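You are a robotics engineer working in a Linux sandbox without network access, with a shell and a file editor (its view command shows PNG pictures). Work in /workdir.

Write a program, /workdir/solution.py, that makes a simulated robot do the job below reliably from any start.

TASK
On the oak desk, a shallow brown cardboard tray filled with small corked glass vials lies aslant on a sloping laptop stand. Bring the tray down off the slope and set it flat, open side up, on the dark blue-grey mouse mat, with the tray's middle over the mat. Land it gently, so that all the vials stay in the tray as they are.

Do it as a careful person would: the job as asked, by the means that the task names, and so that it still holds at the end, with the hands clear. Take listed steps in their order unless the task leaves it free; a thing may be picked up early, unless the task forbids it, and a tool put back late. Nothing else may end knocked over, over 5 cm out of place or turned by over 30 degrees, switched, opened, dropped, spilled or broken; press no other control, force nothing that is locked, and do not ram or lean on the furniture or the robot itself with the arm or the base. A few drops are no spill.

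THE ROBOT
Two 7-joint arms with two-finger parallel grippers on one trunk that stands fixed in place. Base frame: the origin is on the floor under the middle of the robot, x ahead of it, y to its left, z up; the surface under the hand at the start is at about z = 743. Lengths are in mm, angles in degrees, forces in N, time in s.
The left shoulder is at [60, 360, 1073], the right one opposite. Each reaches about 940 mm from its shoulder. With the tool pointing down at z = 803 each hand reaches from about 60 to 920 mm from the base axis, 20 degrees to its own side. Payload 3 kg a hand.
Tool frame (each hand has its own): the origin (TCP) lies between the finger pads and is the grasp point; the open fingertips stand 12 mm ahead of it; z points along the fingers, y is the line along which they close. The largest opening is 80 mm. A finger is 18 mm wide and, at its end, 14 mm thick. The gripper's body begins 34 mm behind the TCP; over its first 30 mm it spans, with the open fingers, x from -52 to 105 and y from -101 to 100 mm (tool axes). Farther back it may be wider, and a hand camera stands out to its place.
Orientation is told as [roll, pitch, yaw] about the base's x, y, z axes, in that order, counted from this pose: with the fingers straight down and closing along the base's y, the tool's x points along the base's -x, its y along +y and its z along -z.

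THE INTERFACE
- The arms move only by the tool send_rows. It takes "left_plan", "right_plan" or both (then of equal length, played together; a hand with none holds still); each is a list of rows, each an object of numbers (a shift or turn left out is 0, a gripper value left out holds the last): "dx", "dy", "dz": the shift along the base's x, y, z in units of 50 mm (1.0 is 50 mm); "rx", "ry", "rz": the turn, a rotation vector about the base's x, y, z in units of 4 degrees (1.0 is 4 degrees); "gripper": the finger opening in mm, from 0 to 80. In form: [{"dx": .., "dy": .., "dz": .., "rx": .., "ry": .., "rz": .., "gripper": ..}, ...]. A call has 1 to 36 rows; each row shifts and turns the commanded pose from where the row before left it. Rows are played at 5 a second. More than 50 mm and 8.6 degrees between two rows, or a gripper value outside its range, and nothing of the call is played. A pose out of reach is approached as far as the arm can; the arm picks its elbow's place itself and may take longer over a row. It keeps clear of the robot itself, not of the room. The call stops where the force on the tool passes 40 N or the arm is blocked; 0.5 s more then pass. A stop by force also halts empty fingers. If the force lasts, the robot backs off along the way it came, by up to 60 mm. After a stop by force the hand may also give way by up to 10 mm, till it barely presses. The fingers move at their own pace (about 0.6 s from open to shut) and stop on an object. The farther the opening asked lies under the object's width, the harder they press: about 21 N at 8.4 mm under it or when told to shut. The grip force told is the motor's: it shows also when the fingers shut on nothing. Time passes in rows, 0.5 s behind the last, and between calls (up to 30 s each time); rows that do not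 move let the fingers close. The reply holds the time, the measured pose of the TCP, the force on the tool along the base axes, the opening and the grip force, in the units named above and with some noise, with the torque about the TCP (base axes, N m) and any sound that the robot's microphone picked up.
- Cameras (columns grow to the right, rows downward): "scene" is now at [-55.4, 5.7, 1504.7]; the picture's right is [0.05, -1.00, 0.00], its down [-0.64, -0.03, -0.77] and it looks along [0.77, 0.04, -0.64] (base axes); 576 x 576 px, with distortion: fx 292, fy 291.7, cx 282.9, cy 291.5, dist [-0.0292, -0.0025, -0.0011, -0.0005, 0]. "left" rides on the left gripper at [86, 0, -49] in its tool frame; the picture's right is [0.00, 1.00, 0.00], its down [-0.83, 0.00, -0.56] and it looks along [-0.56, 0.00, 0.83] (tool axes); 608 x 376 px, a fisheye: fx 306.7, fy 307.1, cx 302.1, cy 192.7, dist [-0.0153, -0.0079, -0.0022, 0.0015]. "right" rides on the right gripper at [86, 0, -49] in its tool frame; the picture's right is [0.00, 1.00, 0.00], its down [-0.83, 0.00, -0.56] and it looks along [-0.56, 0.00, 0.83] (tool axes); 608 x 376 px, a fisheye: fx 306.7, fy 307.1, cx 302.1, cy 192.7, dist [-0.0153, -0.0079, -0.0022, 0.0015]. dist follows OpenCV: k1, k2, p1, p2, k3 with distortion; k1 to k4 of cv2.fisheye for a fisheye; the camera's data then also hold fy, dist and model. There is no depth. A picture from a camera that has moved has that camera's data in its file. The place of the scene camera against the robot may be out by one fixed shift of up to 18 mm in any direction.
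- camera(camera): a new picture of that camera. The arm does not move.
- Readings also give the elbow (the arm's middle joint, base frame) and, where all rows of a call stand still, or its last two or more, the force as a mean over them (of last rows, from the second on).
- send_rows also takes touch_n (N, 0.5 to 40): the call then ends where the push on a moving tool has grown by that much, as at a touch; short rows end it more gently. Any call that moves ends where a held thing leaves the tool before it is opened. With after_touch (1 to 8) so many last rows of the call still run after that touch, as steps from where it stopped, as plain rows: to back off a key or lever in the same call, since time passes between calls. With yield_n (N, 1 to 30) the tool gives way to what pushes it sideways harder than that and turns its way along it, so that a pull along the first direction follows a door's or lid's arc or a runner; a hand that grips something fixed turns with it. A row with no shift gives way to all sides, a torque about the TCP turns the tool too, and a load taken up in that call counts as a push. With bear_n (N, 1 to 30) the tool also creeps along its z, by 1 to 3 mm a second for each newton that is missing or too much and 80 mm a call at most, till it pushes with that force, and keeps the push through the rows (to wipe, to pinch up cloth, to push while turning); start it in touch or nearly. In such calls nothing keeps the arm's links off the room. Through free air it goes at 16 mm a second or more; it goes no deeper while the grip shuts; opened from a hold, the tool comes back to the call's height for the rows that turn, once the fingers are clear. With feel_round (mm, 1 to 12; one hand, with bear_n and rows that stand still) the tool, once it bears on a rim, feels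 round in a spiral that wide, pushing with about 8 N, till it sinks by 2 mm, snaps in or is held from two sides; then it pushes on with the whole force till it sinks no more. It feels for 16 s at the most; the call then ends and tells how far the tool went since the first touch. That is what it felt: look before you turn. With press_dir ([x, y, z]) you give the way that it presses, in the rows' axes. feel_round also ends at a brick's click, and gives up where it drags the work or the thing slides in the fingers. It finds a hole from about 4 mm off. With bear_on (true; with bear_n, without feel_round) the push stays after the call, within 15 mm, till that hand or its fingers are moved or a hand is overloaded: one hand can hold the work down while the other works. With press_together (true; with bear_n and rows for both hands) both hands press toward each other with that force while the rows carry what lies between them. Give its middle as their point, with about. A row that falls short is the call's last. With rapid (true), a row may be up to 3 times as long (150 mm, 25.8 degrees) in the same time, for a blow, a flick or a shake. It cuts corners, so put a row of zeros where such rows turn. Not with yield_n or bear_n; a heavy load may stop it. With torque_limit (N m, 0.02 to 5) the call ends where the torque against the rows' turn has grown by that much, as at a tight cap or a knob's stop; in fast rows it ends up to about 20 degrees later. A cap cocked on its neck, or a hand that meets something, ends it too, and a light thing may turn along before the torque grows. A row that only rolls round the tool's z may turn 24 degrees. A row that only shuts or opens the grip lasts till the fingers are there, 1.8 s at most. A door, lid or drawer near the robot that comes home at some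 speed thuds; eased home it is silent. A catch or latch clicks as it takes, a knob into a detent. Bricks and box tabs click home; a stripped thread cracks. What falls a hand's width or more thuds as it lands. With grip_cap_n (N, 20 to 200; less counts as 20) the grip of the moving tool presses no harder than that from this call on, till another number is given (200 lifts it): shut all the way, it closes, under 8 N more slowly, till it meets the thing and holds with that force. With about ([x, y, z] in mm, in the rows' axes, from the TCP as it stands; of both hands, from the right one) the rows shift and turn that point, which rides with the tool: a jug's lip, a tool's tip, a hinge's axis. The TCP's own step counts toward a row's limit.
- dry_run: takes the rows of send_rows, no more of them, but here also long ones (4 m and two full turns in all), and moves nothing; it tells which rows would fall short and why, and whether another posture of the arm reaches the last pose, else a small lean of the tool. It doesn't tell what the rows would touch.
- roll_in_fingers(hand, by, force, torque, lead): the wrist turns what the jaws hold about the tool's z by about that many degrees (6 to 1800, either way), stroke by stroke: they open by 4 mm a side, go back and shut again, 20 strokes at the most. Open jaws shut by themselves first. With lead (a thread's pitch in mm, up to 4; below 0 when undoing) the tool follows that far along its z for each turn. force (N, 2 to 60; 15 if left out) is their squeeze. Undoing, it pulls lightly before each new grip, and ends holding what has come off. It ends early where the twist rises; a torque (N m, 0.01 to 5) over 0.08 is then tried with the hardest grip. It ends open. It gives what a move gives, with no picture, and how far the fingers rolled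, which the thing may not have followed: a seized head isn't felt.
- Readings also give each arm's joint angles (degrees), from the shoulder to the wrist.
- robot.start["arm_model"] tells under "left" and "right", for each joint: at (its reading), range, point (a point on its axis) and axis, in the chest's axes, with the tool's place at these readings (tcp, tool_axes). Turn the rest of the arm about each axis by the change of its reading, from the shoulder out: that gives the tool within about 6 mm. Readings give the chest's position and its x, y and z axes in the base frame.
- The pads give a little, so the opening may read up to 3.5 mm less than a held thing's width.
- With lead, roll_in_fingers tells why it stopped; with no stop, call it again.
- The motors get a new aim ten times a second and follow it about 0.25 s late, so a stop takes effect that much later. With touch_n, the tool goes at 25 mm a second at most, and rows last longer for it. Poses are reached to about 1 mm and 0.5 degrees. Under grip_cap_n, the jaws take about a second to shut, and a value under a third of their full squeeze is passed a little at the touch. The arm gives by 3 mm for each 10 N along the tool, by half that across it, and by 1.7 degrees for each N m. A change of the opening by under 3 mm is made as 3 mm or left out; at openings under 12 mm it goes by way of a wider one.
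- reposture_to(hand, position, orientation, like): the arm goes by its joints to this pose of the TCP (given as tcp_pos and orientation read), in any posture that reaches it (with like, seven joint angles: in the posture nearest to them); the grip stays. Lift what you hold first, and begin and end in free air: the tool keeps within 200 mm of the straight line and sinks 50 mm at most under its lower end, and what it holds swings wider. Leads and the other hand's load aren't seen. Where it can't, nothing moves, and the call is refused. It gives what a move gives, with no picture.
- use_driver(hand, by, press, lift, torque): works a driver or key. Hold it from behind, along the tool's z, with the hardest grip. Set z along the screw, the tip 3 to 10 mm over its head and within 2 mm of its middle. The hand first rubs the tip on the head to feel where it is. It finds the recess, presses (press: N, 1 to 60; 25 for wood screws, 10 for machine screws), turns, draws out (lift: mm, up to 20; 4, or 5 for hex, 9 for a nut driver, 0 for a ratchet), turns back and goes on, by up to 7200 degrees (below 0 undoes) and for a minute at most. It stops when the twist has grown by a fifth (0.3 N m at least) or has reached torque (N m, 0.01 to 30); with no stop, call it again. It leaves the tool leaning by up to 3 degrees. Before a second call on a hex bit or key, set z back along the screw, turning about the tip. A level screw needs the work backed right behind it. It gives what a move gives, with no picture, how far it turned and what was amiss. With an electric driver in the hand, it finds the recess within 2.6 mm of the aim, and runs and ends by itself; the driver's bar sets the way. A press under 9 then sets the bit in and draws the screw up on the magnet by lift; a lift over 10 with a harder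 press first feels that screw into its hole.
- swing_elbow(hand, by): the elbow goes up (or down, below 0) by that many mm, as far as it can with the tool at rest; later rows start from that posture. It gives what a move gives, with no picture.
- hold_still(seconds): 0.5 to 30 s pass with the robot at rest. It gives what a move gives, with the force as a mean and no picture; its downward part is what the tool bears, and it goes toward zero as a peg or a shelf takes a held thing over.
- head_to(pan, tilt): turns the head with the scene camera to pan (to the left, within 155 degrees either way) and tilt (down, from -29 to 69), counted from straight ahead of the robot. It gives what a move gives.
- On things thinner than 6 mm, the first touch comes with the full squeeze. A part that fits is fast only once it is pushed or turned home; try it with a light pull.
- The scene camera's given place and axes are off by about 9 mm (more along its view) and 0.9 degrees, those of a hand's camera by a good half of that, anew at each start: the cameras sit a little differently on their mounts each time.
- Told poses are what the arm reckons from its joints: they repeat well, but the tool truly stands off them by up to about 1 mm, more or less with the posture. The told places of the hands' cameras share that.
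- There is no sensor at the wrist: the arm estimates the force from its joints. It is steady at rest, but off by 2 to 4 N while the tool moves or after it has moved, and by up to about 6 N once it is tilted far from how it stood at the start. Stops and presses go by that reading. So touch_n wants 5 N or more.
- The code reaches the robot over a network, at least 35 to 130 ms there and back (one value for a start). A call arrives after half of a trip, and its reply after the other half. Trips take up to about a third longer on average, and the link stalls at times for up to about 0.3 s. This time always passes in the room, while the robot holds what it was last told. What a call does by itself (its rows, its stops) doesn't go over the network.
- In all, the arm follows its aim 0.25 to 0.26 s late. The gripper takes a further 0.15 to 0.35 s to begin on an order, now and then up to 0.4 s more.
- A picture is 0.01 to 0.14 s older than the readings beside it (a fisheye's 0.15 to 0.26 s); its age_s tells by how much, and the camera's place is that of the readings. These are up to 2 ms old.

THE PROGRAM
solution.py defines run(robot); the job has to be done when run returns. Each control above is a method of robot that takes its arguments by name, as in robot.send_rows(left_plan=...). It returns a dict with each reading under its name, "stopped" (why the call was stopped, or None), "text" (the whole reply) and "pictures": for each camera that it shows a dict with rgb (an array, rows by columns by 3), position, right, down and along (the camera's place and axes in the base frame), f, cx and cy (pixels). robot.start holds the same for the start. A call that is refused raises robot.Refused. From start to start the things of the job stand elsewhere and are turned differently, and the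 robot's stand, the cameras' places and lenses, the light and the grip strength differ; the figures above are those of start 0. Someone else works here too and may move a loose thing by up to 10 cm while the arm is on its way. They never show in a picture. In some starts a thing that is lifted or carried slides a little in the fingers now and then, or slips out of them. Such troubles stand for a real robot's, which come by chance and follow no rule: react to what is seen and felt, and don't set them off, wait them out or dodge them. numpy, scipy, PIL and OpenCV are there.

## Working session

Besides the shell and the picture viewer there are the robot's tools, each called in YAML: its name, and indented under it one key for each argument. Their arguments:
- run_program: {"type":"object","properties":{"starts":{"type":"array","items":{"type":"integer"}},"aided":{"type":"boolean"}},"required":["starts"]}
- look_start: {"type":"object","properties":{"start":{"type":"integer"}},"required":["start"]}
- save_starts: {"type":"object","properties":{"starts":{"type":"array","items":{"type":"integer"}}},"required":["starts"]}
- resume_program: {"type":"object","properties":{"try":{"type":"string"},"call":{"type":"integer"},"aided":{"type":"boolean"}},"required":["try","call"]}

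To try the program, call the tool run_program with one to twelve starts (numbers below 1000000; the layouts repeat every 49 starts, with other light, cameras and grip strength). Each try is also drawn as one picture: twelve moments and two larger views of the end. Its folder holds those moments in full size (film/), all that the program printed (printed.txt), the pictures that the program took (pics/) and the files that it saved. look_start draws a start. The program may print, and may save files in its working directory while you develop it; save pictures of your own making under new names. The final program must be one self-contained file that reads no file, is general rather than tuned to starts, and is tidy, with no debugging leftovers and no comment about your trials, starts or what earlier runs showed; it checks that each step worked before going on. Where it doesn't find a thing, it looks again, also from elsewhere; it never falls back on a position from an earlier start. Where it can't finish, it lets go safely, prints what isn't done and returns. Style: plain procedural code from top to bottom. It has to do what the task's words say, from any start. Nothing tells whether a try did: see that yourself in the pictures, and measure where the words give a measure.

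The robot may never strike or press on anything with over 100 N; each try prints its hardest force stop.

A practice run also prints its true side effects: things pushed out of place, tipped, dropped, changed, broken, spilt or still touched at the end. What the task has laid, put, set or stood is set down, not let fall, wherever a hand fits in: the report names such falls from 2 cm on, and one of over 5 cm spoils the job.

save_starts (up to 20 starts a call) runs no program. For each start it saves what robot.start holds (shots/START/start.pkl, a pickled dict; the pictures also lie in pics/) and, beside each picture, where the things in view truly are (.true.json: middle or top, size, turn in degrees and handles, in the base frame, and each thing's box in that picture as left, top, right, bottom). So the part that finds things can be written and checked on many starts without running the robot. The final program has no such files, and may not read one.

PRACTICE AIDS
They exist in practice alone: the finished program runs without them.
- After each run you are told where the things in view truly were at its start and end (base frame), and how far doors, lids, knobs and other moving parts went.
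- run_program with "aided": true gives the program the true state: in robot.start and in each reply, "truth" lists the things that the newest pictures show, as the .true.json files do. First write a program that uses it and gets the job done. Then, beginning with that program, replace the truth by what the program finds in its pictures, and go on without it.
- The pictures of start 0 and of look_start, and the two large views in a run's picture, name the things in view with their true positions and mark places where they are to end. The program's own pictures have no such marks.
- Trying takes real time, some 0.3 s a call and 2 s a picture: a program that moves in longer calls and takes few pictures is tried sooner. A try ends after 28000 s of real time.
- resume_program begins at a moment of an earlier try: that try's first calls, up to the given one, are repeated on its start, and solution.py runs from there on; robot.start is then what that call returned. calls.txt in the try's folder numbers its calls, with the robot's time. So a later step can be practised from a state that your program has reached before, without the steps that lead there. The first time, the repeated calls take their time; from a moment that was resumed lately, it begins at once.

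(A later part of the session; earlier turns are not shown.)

run_program:
  starts: [450904,369290,130772,247920,95872,113676,435675,530272,316718,693404]

```text
start 450904: the program ran to its end; ended at 145 s after 71 calls; force stops 0; side effects: none; picture: runs/053_start450904/film.png
truly, at the start (base frame, mm): cardboard tray middle [976.0, -262.0, 863.0], turned -174.0 degrees; mouse mat middle [540.0, -297.0, 754.0], turned -91.0 degrees; desk lamp lower arm middle [506.0, -743.0, 938.0], turned to -0.0 degrees (shut -30.0, open 20.0); desk lamp shade middle [599.0, -713.0, 1067.0], turned to -0.0 degrees (shut -10.0, open 45.0); desk lamp switch middle [530.0, -684.0, 790.0], turned to -0.0 degrees (shut 0.0, open 50.0); corked vial middle [872.0, -161.0, 839.0], turned -180.0 degrees; inkjet printer power button middle [308.0, -777.0, 818.0], slid to -0.0 (shut 0.0, open 3.0)
truly, at the end (base frame, mm): cardboard tray middle [540.0, -298.0, 776.0], turned -175.0 degrees; desk lamp upper arm middle [503.0, -743.0, 1123.0], turned to -0.0 degrees (shut -30.0, open 40.0); desk lamp shade middle [599.0, -713.0, 1067.0], turned to -0.0 degrees (shut -10.0, open 45.0)
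truly, parts that move: desk lamp lower arm turns from -30 (shut) to 20 (open) degrees: -0 at the start, -0 to -0 on the way, -0 at the end; desk lamp shade turns from -10 (shut) to 45 (open) degrees: -0 at the start, -0 to -0 on the way, -0 at the end; desk lamp switch turns from 0 (shut) to 50 (open) degrees: -0 at the start, -0 to -0 on the way, -0 at the end; inkjet printer power button slides from 0 (shut) to 3 (open) mm: -0 at the start, -0 to -0 on the way, -0 at the end; desk lamp upper arm turns from -30 (shut) to 40 (open) degrees: -0 at the start, -0 to -0 on the way, -0 at the end
The tray lies flat on the mouse mat.

start 369290: the program ran to its end; ended at 118 s after 64 calls; force stops 0; side effects: none; picture: runs/053_start369290/film.png
truly, at the start (base frame, mm): cardboard tray middle [708.0, 287.0, 854.0], turned -128.0 degrees; mouse mat middle [514.0, -52.0, 744.0], turned 76.0 degrees; desk lamp shade middle [774.0, -298.0, 1057.0], turned to -0.0 degrees (shut -10.0, open 45.0); desk lamp upper arm middle [729.0, -388.0, 1113.0], turned to -0.0 degrees (shut -30.0, open 40.0); corked vial middle [591.0, 254.0, 846.0], turned -131.0 degrees; desk lamp lower arm middle [731.0, -386.0, 928.0], turned to -0.0 degrees (shut -30.0, open 20.0); corked vial middle [619.0, 207.0, 855.0], turned -127.0 degrees; corked vial middle [619.0, 291.0, 846.0], turned -131.0 degrees; corked vial middle [646.0, 248.0, 855.0], turned -126.0 degrees; corked vial middle [648.0, 327.0, 846.0], turned -131.0 degrees; wide monitor power button middle [831.0, -191.0, 859.0], slid to -0.0 (shut 0.0, open 3.0); corked vial middle [669.0, 193.0, 864.0], turned -128.0 degrees; corked vial middle [678.0, 280.0, 856.0], turned -128.0 degrees; corked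 vial middle [698.0, 229.0, 864.0], turned -128.0 degrees; corked vial middle [688.0, 152.0, 871.0], turned -121.0 degrees; desk lamp switch middle [705.0, -327.0, 780.0], turned to -0.0 degrees (shut 0.0, open 50.0)
truly, at the end (base frame, mm): cardboard tray middle [516.0, -52.0, 767.0], turned -128.0 degrees; mouse mat middle [514.0, -52.0, 744.0], turned 76.0 degrees; desk lamp upper arm middle [729.0, -388.0, 1113.0], turned to -0.0 degrees (shut -30.0, open 40.0)
truly, parts that move: desk lamp shade turns from -10 (shut) to 45 (open) degrees: -0 at the start, -0 to -0 on the way, -0 at the end; desk lamp upper arm turns from -30 (shut) to 40 (open) degrees: -0 at the start, -0 to -0 on the way, -0 at the end; desk lamp lower arm turns from -30 (shut) to 20 (open) degrees: -0 at the start, -0 to -0 on the way, -0 at the end; wide monitor power button slides from 0 (shut) to 3 (open) mm: -0 at the start, -0 to -0 on the way, -0 at the end; desk lamp switch turns from 0 (shut) to 50 (open) degrees: -0 at the start, -0 to -0 on the way, -0 at the end
The tray lies flat on the mouse mat.

start 130772: the program ran to its end; ended at 116 s after 61 calls; force stops 0; side effects: none; picture: runs/053_start130772/film.png
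truly, at the start (base frame, mm): cardboard tray middle [765.0, 164.0, 859.0], turned -140.0 degrees; mouse mat middle [514.0, -108.0, 751.0], turned 22.0 degrees; desk lamp shade middle [706.0, -421.0, 1064.0], turned to -0.0 degrees (shut -10.0, open 45.0); corked vial middle [649.0, 160.0, 853.0], turned -142.0 degrees; corked vial middle [682.0, 188.0, 853.0], turned -143.0 degrees; corked vial middle [715.0, 217.0, 853.0], turned -143.0 degrees; corked vial middle [701.0, 138.0, 862.0], turned -140.0 degrees; corked vial middle [667.0, 110.0, 862.0], turned -140.0 degrees; corked vial middle [735.0, 166.0, 862.0], turned -140.0 degrees; corked vial middle [750.0, 244.0, 853.0], turned -142.0 degrees; desk lamp lower arm middle [645.0, -497.0, 934.0], turned to -0.0 degrees (shut -30.0, open 20.0); corked vial middle [764.0, 199.0, 861.0], turned -140.0 degrees; desk lamp upper arm middle [643.0, -499.0, 1119.0], turned to -0.0 degrees (shut -30.0, open 40.0); corked vial middle [712.0, 84.0, 871.0], turned -140.0 degrees; corked vial middle [745.0, 112.0, 871.0], turned -140.0 degrees; corked vial middle [784.0, 272.0, 853.0], turned -142.0 degrees
truly, at the end (base frame, mm): cardboard tray middle [515.0, -109.0, 772.0], turned -140.0 degrees; mouse mat middle [514.0, -108.0, 751.0], turned 22.0 degrees; desk lamp upper arm middle [643.0, -499.0, 1119.0], turned to -0.0 degrees (shut -30.0, open 40.0); desk lamp shade middle [706.0, -421.0, 1064.0], turned to -0.0 degrees (shut -10.0, open 45.0)
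truly, parts that move: desk lamp shade turns from -10 (shut) to 45 (open) degrees: -0 at the start, -0 to -0 on the way, -0 at the end; desk lamp lower arm turns from -30 (shut) to 20 (open) degrees: -0 at the start, -0 to -0 on the way, -0 at the end; desk lamp upper arm turns from -30 (shut) to 40 (open) degrees: -0 at the start, -0 to -0 on the way, -0 at the end; desk lamp switch turns from 0 (shut) to 50 (open) degrees: -0 at the start, -0 to -0 on the way, -0 at the end
The tray lies flat on the mouse mat.

start 247920: the program ran to its end; ended at 116 s after 60 calls; force stops 0; side effects: none; picture: runs/053_start247920/film.png
truly, at the start (base frame, mm): cardboard tray middle [771.0, 142.0, 854.0], turned -142.0 degrees; mouse mat middle [456.0, -49.0, 744.0], turned 32.0 degrees; corked vial middle [684.0, 176.0, 845.0], turned -141.0 degrees; corked vial middle [650.0, 150.0, 845.0], turned -141.0 degrees; desk lamp shade middle [698.0, -441.0, 1057.0], turned to -0.0 degrees (shut -10.0, open 45.0); corked vial middle [717.0, 203.0, 845.0], turned -141.0 degrees; corked vial middle [751.0, 230.0, 845.0], turned -141.0 degrees; corked vial middle [706.0, 120.0, 856.0], turned -142.0 degrees; corked vial middle [740.0, 146.0, 856.0], turned -142.0 degrees; corked vial middle [672.0, 93.0, 856.0], turned -142.0 degrees; corked vial middle [785.0, 257.0, 845.0], turned -141.0 degrees; corked vial middle [774.0, 173.0, 856.0], turned -142.0 degrees; desk lamp upper arm middle [634.0, -518.0, 1113.0], turned to -0.0 degrees (shut -30.0, open 40.0); corked vial middle [808.0, 200.0, 856.0], turned -142.0 degrees; corked vial middle [819.0, 283.0, 845.0], turned -141.0 degrees; corked vial middle [753.0, 89.0, 865.0], turned -142.0 degrees
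truly, at the end (base frame, mm): cardboard tray middle [456.0, -49.0, 767.0], turned -142.0 degrees; desk lamp upper arm middle [634.0, -518.0, 1113.0], turned to -0.0 degrees (shut -30.0, open 40.0); desk lamp shade middle [698.0, -441.0, 1057.0], turned to -0.0 degrees (shut -10.0, open 45.0)
truly, parts that move: desk lamp shade turns from -10 (shut) to 45 (open) degrees: -0 at the start, -0 to -0 on the way, -0 at the end; desk lamp upper arm turns from -30 (shut) to 40 (open) degrees: -0 at the start, -0 to -0 on the way, -0 at the end
The tray lies flat on the mouse mat.

start 95872: the program ran to its end; ended at 135 s after 69 calls; force stops 0; side effects: none; picture: runs/053_start95872/film.png
truly, at the start (base frame, mm): cardboard tray middle [841.0, 320.0, 852.0], turned -136.0 degrees; mouse mat middle [563.0, 32.0, 742.0], turned 65.0 degrees; desk lamp shade middle [827.0, -268.0, 1055.0], turned to -0.0 degrees (shut -10.0, open 45.0); desk lamp lower arm middle [773.0, -349.0, 926.0], turned to -0.0 degrees (shut -30.0, open 20.0); desk lamp upper arm middle [771.0, -351.0, 1111.0], turned to -0.0 degrees (shut -30.0, open 40.0); desk lamp switch middle [755.0, -288.0, 778.0], turned to -0.0 degrees (shut 0.0, open 50.0); corked vial middle [703.0, 331.0, 827.0], turned -140.0 degrees; corked vial middle [737.0, 361.0, 827.0], turned -140.0 degrees; corked vial middle [746.0, 255.0, 853.0], turned -136.0 degrees; wide monitor power button middle [898.0, -170.0, 857.0], slid to -0.0 (shut 0.0, open 3.0); corked vial middle [770.0, 392.0, 827.0], turned -140.0 degrees; corked vial middle [778.0, 286.0, 853.0], turned -136.0 degrees; desk lamp middle [794.0, -328.0, 766.0], turned -136.0 degrees; corked vial middle [801.0, 332.0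, 850.0], turned -151.0 degrees; inkjet printer power button middle [639.0, -499.0, 806.0], slid to -0.0 (shut 0.0, open 3.0); corked vial middle [792.0, 233.0, 862.0], turned -136.0 degrees
truly, at the end (base frame, mm): cardboard tray middle [564.0, 32.0, 765.0], turned -136.0 degrees; mouse mat middle [563.0, 32.0, 742.0], turned 65.0 degrees
truly, parts that move: desk lamp shade turns from -10 (shut) to 45 (open) degrees: -0 at the start, -0 to -0 on the way, -0 at the end; desk lamp lower arm turns from -30 (shut) to 20 (open) degrees: -0 at the start, -0 to -0 on the way, -0 at the end; desk lamp upper arm turns from -30 (shut) to 40 (open) degrees: -0 at the start, -0 to -0 on the way, -0 at the end; desk lamp switch turns from 0 (shut) to 50 (open) degrees: -0 at the start, -0 to -0 on the way, -0 at the end; wide monitor power button slides from 0 (shut) to 3 (open) mm: -0 at the start, -0 to -0 on the way, -0 at the end; inkjet printer power button slides from 0 (shut) to 3 (open) mm: -0 at the start, -0 to -0 on the way, -0 at the end
The tray lies flat on the mouse mat.

start 113676: the program ran to its end; ended at 128 s after 62 calls; force stops 0; side effects: none; picture: runs/053_start113676/film.png
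truly, at the start (base frame, mm): cardboard tray middle [941.0, -211.0, 858.0], turned -174.0 degrees; mouse mat middle [520.0, -223.0, 750.0], turned -145.0 degrees; desk lamp shade middle [569.0, -665.0, 1063.0], turned to -0.0 degrees (shut -10.0, open 45.0); desk lamp upper arm middle [473.0, -696.0, 1118.0], turned to -0.0 degrees (shut -30.0, open 40.0); desk lamp lower arm middle [476.0, -696.0, 933.0], turned to -0.0 degrees (shut -30.0, open 20.0); desk lamp switch middle [499.0, -636.0, 786.0], turned to -0.0 degrees (shut 0.0, open 50.0); wide monitor power button middle [685.0, -632.0, 864.0], slid to -0.0 (shut 0.0, open 3.0); desk lamp middle [505.0, -692.0, 773.0], turned -174.0 degrees; inkjet printer power button middle [278.0, -732.0, 813.0], slid to -0.0 (shut 0.0, open 3.0); inkjet printer print button middle [284.0, -782.0, 813.0], slid to -0.0 (shut 0.0, open 3.0); corked vial middle [841.0, -142.0, 852.0], turned -174.0 degrees
truly, at the end (base frame, mm): cardboard tray middle [522.0, -226.0, 771.0], turned -169.0 degrees; mouse mat middle [520.0, -223.0, 750.0], turned -145.0 degrees; desk lamp upper arm middle [473.0, -696.0, 1118.0], turned to -0.0 degrees (shut -30.0, open 40.0); desk lamp shade middle [569.0, -665.0, 1063.0], turned to -0.0 degrees (shut -10.0, open 45.0)
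truly, parts that move: desk lamp shade turns from -10 (shut) to 45 (open) degrees: -0 at the start, -0 to -0 on the way, -0 at the end; desk lamp upper arm turns from -30 (shut) to 40 (open) degrees: -0 at the start, -0 to -0 on the way, -0 at the end; desk lamp lower arm turns from -30 (shut) to 20 (open) degrees: -0 at the start, -0 to -0 on the way, -0 at the end; desk lamp switch turns from 0 (shut) to 50 (open) degrees: -0 at the start, -0 to -0 on the way, -0 at the end; wide monitor power button slides from 0 (shut) to 3 (open) mm: -0 at the start, -0 to -0 on the way, -0 at the end; inkjet printer power button slides from 0 (shut) to 3 (open) mm: -0 at the start, -0 to -0 on the way, -0 at the end; inkjet printer print button slides from 0 (shut) to 3 (open) mm: -0 at the start, -0 to -0 on the way, -0 at the end
The tray lies flat on the mouse mat.

start 435675: the program ran to its end; ended at 109 s after 58 calls; force stops 0; side effects: none; picture: runs/053_start435675/film.png
truly, at the start (base frame, mm): cardboard tray middle [759.0, 242.0, 858.0], turned -134.0 degrees; mouse mat middle [474.0, -32.0, 750.0], turned -147.0 degrees; corked vial middle [668.0, 256.0, 850.0], turned -134.0 degrees; corked vial middle [637.0, 222.0, 850.0], turned -133.0 degrees; corked vial middle [701.0, 289.0, 850.0], turned -134.0 degrees; corked vial middle [733.0, 323.0, 850.0], turned -134.0 degrees; corked vial middle [765.0, 357.0, 850.0], turned -134.0 degrees; corked vial middle [695.0, 205.0, 860.0], turned -134.0 degrees; corked vial middle [727.0, 239.0, 860.0], turned -134.0 degrees; corked vial middle [663.0, 171.0, 860.0], turned -134.0 degrees; corked vial middle [759.0, 273.0, 860.0], turned -134.0 degrees; corked vial middle [798.0, 390.0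, 851.0], turned -134.0 degrees; corked vial middle [791.0, 306.0, 860.0], turned -134.0 degrees; corked vial middle [744.0, 184.0, 869.0], turned -134.0 degrees; desk lamp shade middle [769.0, -346.0, 1063.0], turned to -0.0 degrees (shut -10.0, open 45.0); corked vial middle [731.0, 105.0, 877.0], turned -134.0 degrees
truly, at the end (base frame, mm): cardboard tray middle [475.0, -34.0, 771.0], turned -134.0 degrees; desk lamp upper arm middle [715.0, -431.0, 1118.0], turned to -0.0 degrees (shut -30.0, open 40.0)
truly, parts that move: desk lamp shade turns from -10 (shut) to 45 (open) degrees: -0 at the start, -0 to -0 on the way, -0 at the end; desk lamp upper arm turns from -30 (shut) to 40 (open) degrees: -0 at the start, -0 to -0 on the way, -0 at the end
The tray lies flat on the mouse mat.

start 530272: the program ran to its end; ended at 119 s after 65 calls; force stops 0; side effects: none; picture: runs/053_start530272/film.png
truly, at the start (base frame, mm): cardboard tray middle [714.0, 278.0, 861.0], turned -129.0 degrees; mouse mat middle [412.0, -15.0, 753.0], turned 74.0 degrees; desk lamp shade middle [767.0, -308.0, 1065.0], turned to -0.0 degrees (shut -10.0, open 45.0); corked vial middle [613.0, 311.0, 839.0], turned -150.0 degrees; corked vial middle [640.0, 350.0, 838.0], turned -154.0 degrees; corked vial middle [600.0, 250.0, 856.0], turned -131.0 degrees; corked vial middle [661.0, 379.0, 837.0], turned -138.0 degrees; corked vial middle [684.0, 273.0, 865.0], turned -129.0 degrees; corked vial middle [655.0, 239.0, 865.0], turned -130.0 degrees; corked vial middle [712.0, 308.0, 865.0], turned -129.0 degrees; corked vial middle [694.0, 420.0, 837.0], turned -151.0 degrees; corked vial middle [739.0, 344.0, 864.0], turned -130.0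 degrees; corked vial middle [627.0, 204.0, 865.0], turned -129.0 degrees; corked vial middle [731.0, 257.0, 873.0], turned -129.0 degrees; corked vial middle [703.0, 223.0, 873.0], turned -129.0 degrees; corked vial middle [758.0, 293.0, 873.0], turned -131.0 degrees
truly, at the end (base frame, mm): cardboard tray middle [427.0, -15.0, 774.0], turned -139.0 degrees; mouse mat middle [412.0, -15.0, 753.0], turned 74.0 degrees; desk lamp upper arm middle [720.0, -397.0, 1121.0], turned to -0.0 degrees (shut -30.0, open 40.0)
truly, parts that move: desk lamp shade turns from -10 (shut) to 45 (open) degrees: -0 at the start, -0 to -0 on the way, -0 at the end; desk lamp upper arm turns from -30 (shut) to 40 (open) degrees: -0 at the start, -0 to -0 on the way, -0 at the end
The tray lies flat on the mouse mat.

start 316718: the program ran to its end; ended at 164 s after 88 calls; force stops 0; side effects: none; picture: runs/053_start316718/film.png
truly, at the start (base frame, mm): cardboard tray middle [885.0, 318.0, 858.0], turned -139.0 degrees; mouse mat middle [645.0, 77.0, 748.0], turned -133.0 degrees; corked vial middle [770.0, 314.0, 851.0], turned -141.0 degrees; corked vial middle [802.0, 341.0, 851.0], turned -141.0 degrees; corked vial middle [791.0, 264.0, 861.0], turned -139.0 degrees; desk lamp shade middle [841.0, -268.0, 1061.0], turned to -0.0 degrees (shut -10.0, open 45.0); corked vial middle [823.0, 291.0, 861.0], turned -139.0 degrees; corked vial middle [834.0, 369.0, 851.0], turned -141.0 degrees; desk lamp lower arm middle [782.0, -346.0, 932.0], turned to -0.0 degrees (shut -30.0, open 20.0)
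truly, at the end (base frame, mm): cardboard tray middle [644.0, 77.0, 771.0], turned -138.0 degrees
truly, parts that move: desk lamp shade turns from -10 (shut) to 45 (open) degrees: -0 at the start, -0 to -0 on the way, -0 at the end; desk lamp lower arm turns from -30 (shut) to 20 (open) degrees: -0 at the start, -0 to -0 on the way, -0 at the end; desk lamp switch turns from 0 (shut) to 50 (open) degrees: -0 at the start, -0 to -0 on the way, -0 at the end
The tray lies flat on the mouse mat.

start 693404: the program ran to its end; ended at 167 s after 86 calls; force stops 0; side effects: none; picture: runs/053_start693404/film.png
truly, at the start (base frame, mm): cardboard tray middle [874.0, 408.0, 864.0], turned -134.0 degrees; mouse mat middle [645.0, 55.0, 755.0], turned -37.0 degrees; desk lamp shade middle [876.0, -180.0, 1068.0], turned to -0.0 degrees (shut -10.0, open 45.0); desk lamp upper arm middle [821.0, -264.0, 1124.0], turned to -0.0 degrees (shut -30.0, open 40.0); desk lamp lower arm middle [823.0, -262.0, 939.0], turned to -0.0 degrees (shut -30.0, open 20.0); desk lamp switch middle [804.0, -201.0, 792.0], turned to -0.0 degrees (shut 0.0, open 50.0); corked vial middle [752.0, 402.0, 857.0], turned -135.0 degrees; corked vial middle [783.0, 348.0, 868.0], turned -134.0 degrees; corked vial middle [782.0, 432.0, 857.0], turned -133.0 degrees; desk lamp middle [844.0, -241.0, 779.0], turned -134.0 degrees; corked vial middle [813.0, 378.0, 868.0], turned -134.0 degrees; corked vial middle [850.0, 280.0, 885.0], turned -129.0 degrees; corked vial middle [813.0, 461.0, 857.0], turned -135.0 degrees; corked vial middle [833.0, 323.0, 877.0], turned -134.0 degrees; corked vial middle [887.0, 277.0, 877.0], turned -142.0 degrees; corked vial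 middle [841.0, 410.0, 867.0], turned -134.0 degrees
truly, at the end (base frame, mm): cardboard tray middle [647.0, 54.0, 777.0], turned -134.0 degrees; mouse mat middle [645.0, 55.0, 755.0], turned -37.0 degrees
truly, parts that move: desk lamp shade turns from -10 (shut) to 45 (open) degrees: -0 at the start, -0 to -0 on the way, -0 at the end; desk lamp upper arm turns from -30 (shut) to 40 (open) degrees: -0 at the start, -0 to -0 on the way, -0 at the end; desk lamp lower arm turns from -30 (shut) to 20 (open) degrees: -0 at the start, -0 to -0 on the way, -0 at the end; desk lamp switch turns from 0 (shut) to 50 (open) degrees: -0 at the start, -0 to -0 on the way, -0 at the end; inkjet printer power button slides from 0 (shut) to 3 (open) mm: -0 at the start, -0 to -0 on the way, -0 at the end
The tray lies flat on the mouse mat.
```

run_program:
  starts: [439982,979743,515904,307679,741759,962845,858743,518736,731709,877519]

```text
start 439982: the program ran to its end; ended at 147 s after 79 calls; force stops 0; side effects: none; picture: runs/054_start439982/film.png
truly, at the start (base frame, mm): cardboard tray middle [905.0, 390.0, 857.0], turned -136.0 degrees; mouse mat middle [753.0, 55.0, 747.0], turned -46.0 degrees; desk lamp shade middle [892.0, -198.0, 1060.0], turned to -0.0 degrees (shut -10.0, open 45.0); desk lamp lower arm middle [837.0, -279.0, 931.0], turned to -0.0 degrees (shut -30.0, open 20.0); corked vial middle [767.0, 412.0, 832.0], turned -163.0 degrees; desk lamp switch middle [820.0, -217.0, 783.0], turned to -0.0 degrees (shut 0.0, open 50.0); corked vial middle [788.0, 450.0, 829.0], turned -138.0 degrees; corked vial middle [793.0, 355.0, 842.0], turned -161.0 degrees; corked vial middle [827.0, 390.0, 842.0],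 turned -162.0 degrees; inkjet printer power button middle [704.0, -429.0, 811.0], slid to -0.0 (shut 0.0, open 3.0); wide monitor power button middle [963.0, -99.0, 862.0], slid to -0.0 (shut 0.0, open 3.0); desk lamp middle [859.0, -258.0, 771.0], turned -136.0 degrees; corked vial middle [836.0, 472.0, 832.0], turned -156.0 degrees; corked vial middle [853.0, 302.0, 870.0], turned -136.0 degrees; corked vial middle [873.0, 389.0, 861.0], turned -136.0 degrees; corked vial middle [854.0, 502.0, 831.0], turned -136.0 degrees
truly, at the end (base frame, mm): cardboard tray middle [731.0, 34.0, 769.0], turned -145.0 degrees
truly, parts that move: desk lamp shade turns from -10 (shut) to 45 (open) degrees: -0 at the start, -0 to -0 on the way, -0 at the end; desk lamp lower arm turns from -30 (shut) to 20 (open) degrees: -0 at the start, -0 to -0 on the way, -0 at the end; desk lamp switch turns from 0 (shut) to 50 (open) degrees: -0 at the start, -0 to -0 on the way, -0 at the end; inkjet printer power button slides from 0 (shut) to 3 (open) mm: -0 at the start, -0 to -0 on the way, -0 at the end; wide monitor power button slides from 0 (shut) to 3 (open) mm: -0 at the start, -0 to -0 on the way, -0 at the end
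The tray lies flat on the mouse mat.

start 979743: the program ran to its end; ended at 111 s after 60 calls; force stops 0; side effects: none; picture: runs/054_start979743/film.png
truly, at the start (base frame, mm): cardboard tray middle [723.0, 226.0, 857.0], turned -136.0 degrees; mouse mat middle [415.0, -48.0, 750.0], turned -79.0 degrees; corked vial middle [586.0, 221.0, 849.0], turned -132.0 degrees; desk lamp shade middle [704.0, -362.0, 1062.0], turned to -0.0 degrees (shut -10.0, open 45.0); corked vial middle [635.0, 243.0, 852.0], turned -136.0 degrees; corked vial middle [680.0, 97.0, 876.0], turned -127.0 degrees; corked vial middle [642.0, 310.0, 833.0], turned -141.0 degrees; corked vial middle [625.0, 208.0, 844.0], turned -110.0 degrees; wide monitor power button middle [776.0, -264.0, 864.0], slid to -0.0 (shut 0.0, open 3.0); corked vial middle [716.0, 99.0, 870.0], turned -143.0 degrees; corked vial middle [624.0, 162.0, 861.0], turned -137.0 degrees; corked vial middle [705.0, 305.0, 853.0], turned -137.0 degrees; corked vial middle [671.0, 138.0, 870.0], turned -136.0 degrees; corked vial middle [692.0, 224.0, 861.0], turned -137.0 degrees; desk lamp lower arm middle [648.0, -442.0, 933.0], turned to -0.0 degrees (shut -30.0, open 20.0); desk lamp upper arm middle [646.0, -444.0, 1118.0], turned to -0.0 degrees (shut -30.0, open 40.0)
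truly, at the end (base frame, mm): cardboard tray middle [438.0, -56.0, 770.0], turned -136.0 degrees; mouse mat middle [415.0, -47.0, 750.0], turned -79.0 degrees; desk lamp upper arm middle [646.0, -444.0, 1118.0], turned to -0.0 degrees (shut -30.0, open 40.0); desk lamp shade middle [704.0, -362.0, 1062.0], turned to -0.0 degrees (shut -10.0, open 45.0)
truly, parts that move: desk lamp shade turns from -10 (shut) to 45 (open) degrees: -0 at the start, -0 to -0 on the way, -0 at the end; wide monitor power button slides from 0 (shut) to 3 (open) mm: -0 at the start, -0 to -0 on the way, -0 at the end; desk lamp lower arm turns from -30 (shut) to 20 (open) degrees: -0 at the start, -0 to -0 on the way, -0 at the end; desk lamp upper arm turns from -30 (shut) to 40 (open) degrees: -0 at the start, -0 to -0 on the way, -0 at the end
The tray lies flat on the mouse mat.

start 515904: the program ran to its end; ended at 132 s after 68 calls; force stops 0; side effects: none; picture: runs/054_start515904/film.png
truly, at the start (base frame, mm): cardboard tray middle [916.0, -268.0, 859.0], turned -175.0 degrees; mouse mat middle [502.0, -406.0, 750.0], turned -5.0 degrees; desk lamp shade middle [536.0, -717.0, 1063.0], turned to -0.0 degrees (shut -10.0, open 45.0); desk lamp upper arm middle [440.0, -746.0, 1118.0], turned to -0.0 degrees (shut -30.0, open 40.0); desk lamp lower arm middle [442.0, -746.0, 933.0], turned to -0.0 degrees (shut -30.0, open 20.0); desk lamp switch middle [467.0, -687.0, 786.0], turned to -0.0 degrees (shut 0.0, open 50.0); desk lamp middle [472.0, -743.0, 773.0], turned -175.0 degrees; inkjet printer power button middle [245.0, -779.0, 813.0], slid to -0.0 (shut 0.0, open 3.0); corked vial middle [809.0, -203.0, 852.0], turned -175.0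 degrees; corked vial middle [795.0, -258.0, 861.0], turned -175.0 degrees; inkjet printer print button middle [249.0, -829.0, 813.0], slid to -0.0 (shut 0.0, open 3.0); corked vial middle [856.0, -199.0, 852.0], turned -175.0 degrees; corked vial middle [843.0, -252.0, 861.0], turned -177.0 degrees; corked vial middle [904.0, -194.0, 852.0], turned -175.0 degrees
truly, at the end (base frame, mm): cardboard tray middle [498.0, -408.0, 772.0], turned -175.0 degrees; desk lamp upper arm middle [440.0, -746.0, 1118.0], turned to -0.0 degrees (shut -30.0, open 40.0); desk lamp shade middle [536.0, -717.0, 1063.0], turned to -0.0 degrees (shut -10.0, open 45.0)
truly, parts that move: desk lamp shade turns from -10 (shut) to 45 (open) degrees: -0 at the start, -0 to -0 on the way, -0 at the end; desk lamp upper arm turns from -30 (shut) to 40 (open) degrees: -0 at the start, -0 to -0 on the way, -0 at the end; desk lamp lower arm turns from -30 (shut) to 20 (open) degrees: -0 at the start, -0 to -0 on the way, -0 at the end; desk lamp switch turns from 0 (shut) to 50 (open) degrees: -0 at the start, -0 to -0 on the way, -0 at the end; inkjet printer power button slides from 0 (shut) to 3 (open) mm: -0 at the start, -0 to -0 on the way, -0 at the end; inkjet printer print button slides from 0 (shut) to 3 (open) mm: -0 at the start, -0 to -0 on the way, -0 at the end
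The tray lies flat on the mouse mat.

start 307679: the program ran to its end; ended at 163 s after 86 calls; force stops 0; side effects: none; picture: runs/054_start307679/film.png
truly, at the start (base frame, mm): cardboard tray middle [766.0, 302.0, 861.0], turned -132.0 degrees; mouse mat middle [519.0, -20.0, 751.0], turned 163.0 degrees; desk lamp shade middle [796.0, -286.0, 1063.0], turned to -0.0 degrees (shut -10.0, open 45.0); desk lamp upper arm middle [745.0, -372.0, 1119.0], turned to -0.0 degrees (shut -30.0, open 40.0); desk lamp lower arm middle [747.0, -370.0, 934.0], turned to -0.0 degrees (shut -30.0, open 20.0); corked vial middle [621.0, 300.0, 835.0], turned -138.0 degrees; corked vial middle [670.0, 225.0, 864.0], turned -132.0 degrees; wide monitor power button middle [859.0, -183.0, 865.0], slid to -0.0 (shut 0.0, open 3.0); corked vial middle [652.0, 337.0, 835.0], turned -138.0 degrees; corked vial middle [702.0, 261.0, 864.0], turned -132.0 degrees; desk lamp switch middle [725.0, -311.0, 787.0], turned to -0.0 degrees (shut 0.0, open 50.0); corked vial middle [718.0, 208.0, 873.0], turned -132.0 degrees; corked vial middle [683.0, 363.0, 836.0], turned -127.0 degrees; corked vial middle [735.0, 297.0, 864.0], turned -132.0 degrees; corked vial middle [750.0, 244.0, 873.0], turned -132.0 degrees; corked vial middle [737.0, 165.0, 880.0], turned -129.0 degrees
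truly, at the end (base frame, mm): cardboard tray middle [519.0, -21.0, 773.0], turned -131.0 degrees; mouse mat middle [519.0, -20.0, 751.0], turned 163.0 degrees; desk lamp upper arm middle [745.0, -372.0, 1119.0], turned to -0.0 degrees (shut -30.0, open 40.0)
truly, parts that move: desk lamp shade turns from -10 (shut) to 45 (open) degrees: -0 at the start, -0 to -0 on the way, -0 at the end; desk lamp upper arm turns from -30 (shut) to 40 (open) degrees: -0 at the start, -0 to -0 on the way, -0 at the end; desk lamp lower arm turns from -30 (shut) to 20 (open) degrees: -0 at the start, -0 to -0 on the way, -0 at the end; wide monitor power button slides from 0 (shut) to 3 (open) mm: -0 at the start, -0 to -0 on the way, -0 at the end; desk lamp switch turns from 0 (shut) to 50 (open) degrees: -0 at the start, -0 to -0 on the way, -0 at the end
The tray lies flat on the mouse mat.

start 741759: the program ran to its end; ended at 171 s after 87 calls; force stops 0; side effects: none; picture: runs/054_start741759/film.png
truly, at the start (base frame, mm): cardboard tray middle [929.0, 363.0, 864.0], turned -137.0 degrees; mouse mat middle [683.0, 54.0, 755.0], turned 110.0 degrees; desk lamp upper arm middle [844.0, -306.0, 1123.0], turned to -0.0 degrees (shut -30.0, open 40.0); desk lamp shade middle [902.0, -225.0, 1068.0], turned to -0.0 degrees (shut -10.0, open 45.0); corked vial middle [785.0, 378.0, 839.0], turned -133.0 degrees; desk lamp lower arm middle [846.0, -305.0, 938.0], turned to -0.0 degrees (shut -30.0, open 20.0); corked vial middle [824.0, 412.0, 839.0], turned -141.0 degrees; corked vial middle [823.0, 339.0, 849.0], turned -163.0 degrees; corked vial middle [855.0, 367.0, 849.0], turned -163.0 degrees; desk lamp switch middle [829.0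, -243.0, 791.0], turned to -0.0 degrees (shut 0.0, open 50.0); corked vial middle [853.0, 443.0, 839.0], turned -141.0 degrees; corked vial middle [885.0, 399.0, 848.0], turned -163.0 degrees; corked vial middle [880.0, 281.0, 877.0], turned -137.0 degrees; corked vial middle [887.0, 470.0, 839.0], turned -141.0 degrees; corked vial middle [898.0, 351.0, 856.0], turned -162.0 degrees; corked vial middle [893.0, 302.0, 863.0], turned -129.0 degrees
truly, at the end (base frame, mm): cardboard tray middle [681.0, 52.0, 777.0], turned -137.0 degrees; mouse mat middle [683.0, 54.0, 755.0], turned 110.0 degrees
truly, parts that move: desk lamp upper arm turns from -30 (shut) to 40 (open) degrees: -0 at the start, -0 to -0 on the way, -0 at the end; desk lamp shade turns from -10 (shut) to 45 (open) degrees: -0 at the start, -0 to -0 on the way, -0 at the end; desk lamp lower arm turns from -30 (shut) to 20 (open) degrees: -0 at the start, -0 to -0 on the way, -0 at the end; desk lamp switch turns from 0 (shut) to 50 (open) degrees: -0 at the start, -0 to -0 on the way, -0 at the end; inkjet printer power button slides from 0 (shut) to 3 (open) mm: -0 at the start, -0 to -0 on the way, -0 at the end
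The tray lies flat on the mouse mat.

start 962845: the program ran to its end; ended at 152 s after 79 calls; force stops 0; side effects: none; picture: runs/054_start962845/film.png
truly, at the start (base frame, mm): cardboard tray middle [902.0, 398.0, 853.0], turned -136.0 degrees; mouse mat middle [657.0, 70.0, 743.0], turned 30.0 degrees; corked vial middle [758.0, 416.0, 826.0], turned -141.0 degrees; corked vial middle [794.0, 443.0, 827.0], turned -140.0 degrees; corked vial middle [806.0, 335.0, 857.0], turned -136.0 degrees; corked vial middle [838.0, 366.0, 857.0], turned -136.0 degrees; corked vial middle [818.0, 481.0, 825.0], turned -140.0 degrees; corked vial middle [854.0, 311.0, 866.0], turned -136.0 degrees; corked vial middle [870.0, 397.0, 857.0], turned -136.0 degrees; corked vial middle [849.0, 515.0, 825.0], turned -144.0 degrees; corked vial middle [885.0, 344.0, 865.0], turned -134.0 degrees; corked vial middle [880.0, 318.0, 855.0], turned -129.0 degrees; corked vial middle [883.0, 471.0, 835.0], turned -157.0 degrees; corked vial middle [874.0, 265.0, 874.0], turned -133.0 degrees; corked vial middle [906.0, 406.0, 846.0], turned -161.0 degrees; corked vial middle [883.0, 543.0, 825.0], turned -143.0 degrees
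truly, at the end (base frame, mm): cardboard tray middle [657.0, 70.0, 766.0], turned -136.0 degrees
truly, parts that move: desk lamp shade turns from -10 (shut) to 45 (open) degrees: -0 at the start, -0 to -0 on the way, -0 at the end; desk lamp lower arm turns from -30 (shut) to 20 (open) degrees: -0 at the start, -0 to -0 on the way, -0 at the end; inkjet printer power button slides from 0 (shut) to 3 (open) mm: -0 at the start, -0 to -0 on the way, -0 at the end
The tray lies flat on the mouse mat.

start 858743: the program ran to its end; ended at 143 s after 76 calls; force stops 0; side effects: none; picture: runs/054_start858743/film.png
truly, at the start (base frame, mm): cardboard tray middle [720.0, 310.0, 849.0], turned -129.0 degrees; mouse mat middle [455.0, 3.0, 740.0], turned 152.0 degrees; corked vial middle [604.0, 286.0, 843.0], turned -132.0 degrees; corked vial middle [632.0, 320.0, 843.0], turned -132.0 degrees; corked vial middle [660.0, 353.0, 843.0], turned -132.0 degrees; corked vial middle [687.0, 387.0, 843.0], turned -132.0 degrees; corked vial middle [662.0, 272.0, 852.0], turned -129.0 degrees; corked vial middle [635.0, 239.0, 852.0], turned -129.0 degrees; corked vial middle [690.0, 306.0, 852.0], turned -129.0 degrees; desk lamp shade middle [776.0, -275.0, 1053.0], turned to -0.0 degrees (shut -10.0, open 45.0); corked vial middle [714.0, 421.0, 843.0], turned -132.0 degrees; corked vial middle [717.0, 340.0, 852.0], turned -129.0 degrees; corked vial middle [699.0, 181.0, 868.0], turned -124.0 degrees; corked vial middle [745.0, 373.0, 853.0], turned -129.0 degrees; corked vial middle [714.0, 483.0, 824.0], turned -133.0 degrees; corked vial middle [684.0, 222.0, 861.0], turned -129.0 degrees
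truly, at the end (base frame, mm): cardboard tray middle [459.0, 5.0, 762.0], turned -138.0 degrees; mouse mat middle [455.0, 3.0, 740.0], turned 152.0 degrees; desk lamp upper arm middle [729.0, -364.0, 1108.0], turned to -0.0 degrees (shut -30.0, open 40.0)
truly, parts that move: desk lamp shade turns from -10 (shut) to 45 (open) degrees: -0 at the start, -0 to -0 on the way, -0 at the end; desk lamp upper arm turns from -30 (shut) to 40 (open) degrees: -0 at the start, -0 to -0 on the way, -0 at the end
The tray lies flat on the mouse mat.

start 518736: the program ran to its end; ended at 151 s after 82 calls; force stops 0; side effects: none; picture: runs/054_start518736/film.png
truly, at the start (base frame, mm): cardboard tray middle [839.0, 350.0, 849.0], turned -134.0 degrees; mouse mat middle [627.0, 53.0, 741.0], turned -114.0 degrees; corked vial middle [715.0, 330.0, 842.0], turned -134.0 degrees; corked vial middle [748.0, 365.0, 842.0], turned -135.0 degrees; corked vial middle [740.0, 279.0, 851.0], turned -134.0 degrees; corked vial middle [773.0, 313.0, 851.0], turned -134.0 degrees; corked vial middle [782.0, 398.0, 842.0], turned -134.0 degrees; corked vial middle [807.0, 347.0, 851.0], turned -134.0 degrees; corked vial middle [789.0, 258.0, 860.0], turned -134.0 degrees; corked vial middle [814.0, 433.0, 842.0], turned -134.0 degrees; corked vial middle [823.0, 292.0, 860.0], turned -134.0 degrees; corked vial middle [840.0, 382.0, 851.0], turned -134.0 degrees; corked vial middle [805.0, 212.0, 868.0], turned -132.0 degrees; corked vial middle [856.0, 326.0, 860.0], turned -134.0 degrees; corked vial middle [838.0, 250.0, 868.0], turned -134.0 degrees; corked vial middle [848.0, 467.0, 842.0], turned -134.0 degrees
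truly, at the end (base frame, mm): cardboard tray middle [627.0, 54.0, 762.0], turned -134.0 degrees
truly, parts that move: desk lamp lower arm turns from -30 (shut) to 20 (open) degrees: -0 at the start, -0 to -0 on the way, -0 at the end; desk lamp switch turns from 0 (shut) to 50 (open) degrees: -0 at the start, -0 to -0 on the way, -0 at the end
The tray lies flat on the mouse mat.

start 731709: the program ran to its end; ended at 154 s after 81 calls; force stops 0; side effects: none; picture: runs/054_start731709/film.png
truly, at the start (base frame, mm): cardboard tray middle [906.0, 405.0, 849.0], turned -135.0 degrees; mouse mat middle [684.0, 135.0, 740.0], turned -78.0 degrees; corked vial middle [765.0, 410.0, 825.0], turned -139.0 degrees; desk lamp lower arm middle [849.0, -265.0, 923.0], turned to -0.0 degrees (shut -30.0, open 20.0); desk lamp upper arm middle [848.0, -266.0, 1108.0], turned to -0.0 degrees (shut -30.0, open 40.0); corked vial middle [807.0, 337.0, 852.0], turned -135.0 degrees; desk lamp switch middle [830.0, -204.0, 776.0], turned to -0.0 degrees (shut 0.0, open 50.0); desk lamp shade middle [903.0, -183.0, 1052.0], turned to -0.0 degrees (shut -10.0, open 45.0)
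truly, at the end (base frame, mm): cardboard tray middle [682.0, 132.0, 762.0], turned -134.0 degrees; mouse mat middle [684.0, 135.0, 740.0], turned -78.0 degrees
truly, parts that move: desk lamp lower arm turns from -30 (shut) to 20 (open) degrees: -0 at the start, -0 to -0 on the way, -0 at the end; desk lamp upper arm turns from -30 (shut) to 40 (open) degrees: -0 at the start, -0 to -0 on the way, -0 at the end; desk lamp switch turns from 0 (shut) to 50 (open) degrees: -0 at the start, -0 to -0 on the way, -0 at the end; desk lamp shade turns from -10 (shut) to 45 (open) degrees: -0 at the start, -0 to -0 on the way, -0 at the end
The tray lies flat on the mouse mat.

start 877519: the program ran to its end; ended at 124 s after 67 calls; force stops 0; side effects: none; picture: runs/054_start877519/film.png
truly, at the start (base frame, mm): cardboard tray middle [737.0, 229.0, 853.0], turned -133.0 degrees; mouse mat middle [477.0, -2.0, 743.0], turned -129.0 degrees; corked vial middle [617.0, 208.0, 846.0], turned -136.0 degrees; corked vial middle [623.0, 259.0, 828.0], turned -129.0 degrees; corked vial middle [642.0, 158.0, 856.0], turned -133.0 degrees; desk lamp shade middle [751.0, -359.0, 1056.0], turned to -0.0 degrees (shut -10.0, open 45.0); corked vial middle [674.0, 192.0, 856.0], turned -133.0 degrees; corked vial middle [659.0, 300.0, 828.0], turned -137.0 degrees; corked vial middle [689.0, 248.0, 851.0], turned -141.0 degrees; wide monitor power button middle [817.0, -258.0, 858.0], slid to -0.0 (shut 0.0, open 3.0); corked vial middle [690.0, 139.0, 864.0], turned -133.0 degrees; corked vial middle [690.0, 334.0, 827.0], turned -137.0 degrees; corked vial middle [708.0, 204.0, 846.0], turned -159.0 degrees; corked vial middle [677.0, 107.0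, 854.0], turned -108.0 degrees; desk lamp lower arm middle [700.0, -443.0, 927.0], turned to -0.0 degrees (shut -30.0, open 20.0); corked vial middle [737.0, 259.0, 856.0], turned -133.0 degrees
truly, at the end (base frame, mm): cardboard tray middle [478.0, -3.0, 765.0], turned -133.0 degrees; desk lamp upper arm middle [699.0, -444.0, 1112.0], turned to -0.0 degrees (shut -30.0, open 40.0)
truly, parts that move: desk lamp shade turns from -10 (shut) to 45 (open) degrees: -0 at the start, -0 to -0 on the way, -0 at the end; wide monitor power button slides from 0 (shut) to 3 (open) mm: -0 at the start, -0 to -0 on the way, -0 at the end; desk lamp lower arm turns from -30 (shut) to 20 (open) degrees: -0 at the start, -0 to -0 on the way, -0 at the end; desk lamp upper arm turns from -30 (shut) to 40 (open) degrees: -0 at the start, -0 to -0 on the way, -0 at the end
The tray lies flat on the mouse mat.
```

```bash
cd /workdir && cmp solution.py main.py && cmp solution.py exp/main_051.py && echo same && wc -l solution.py
```

```text
same
847 solution.py
```

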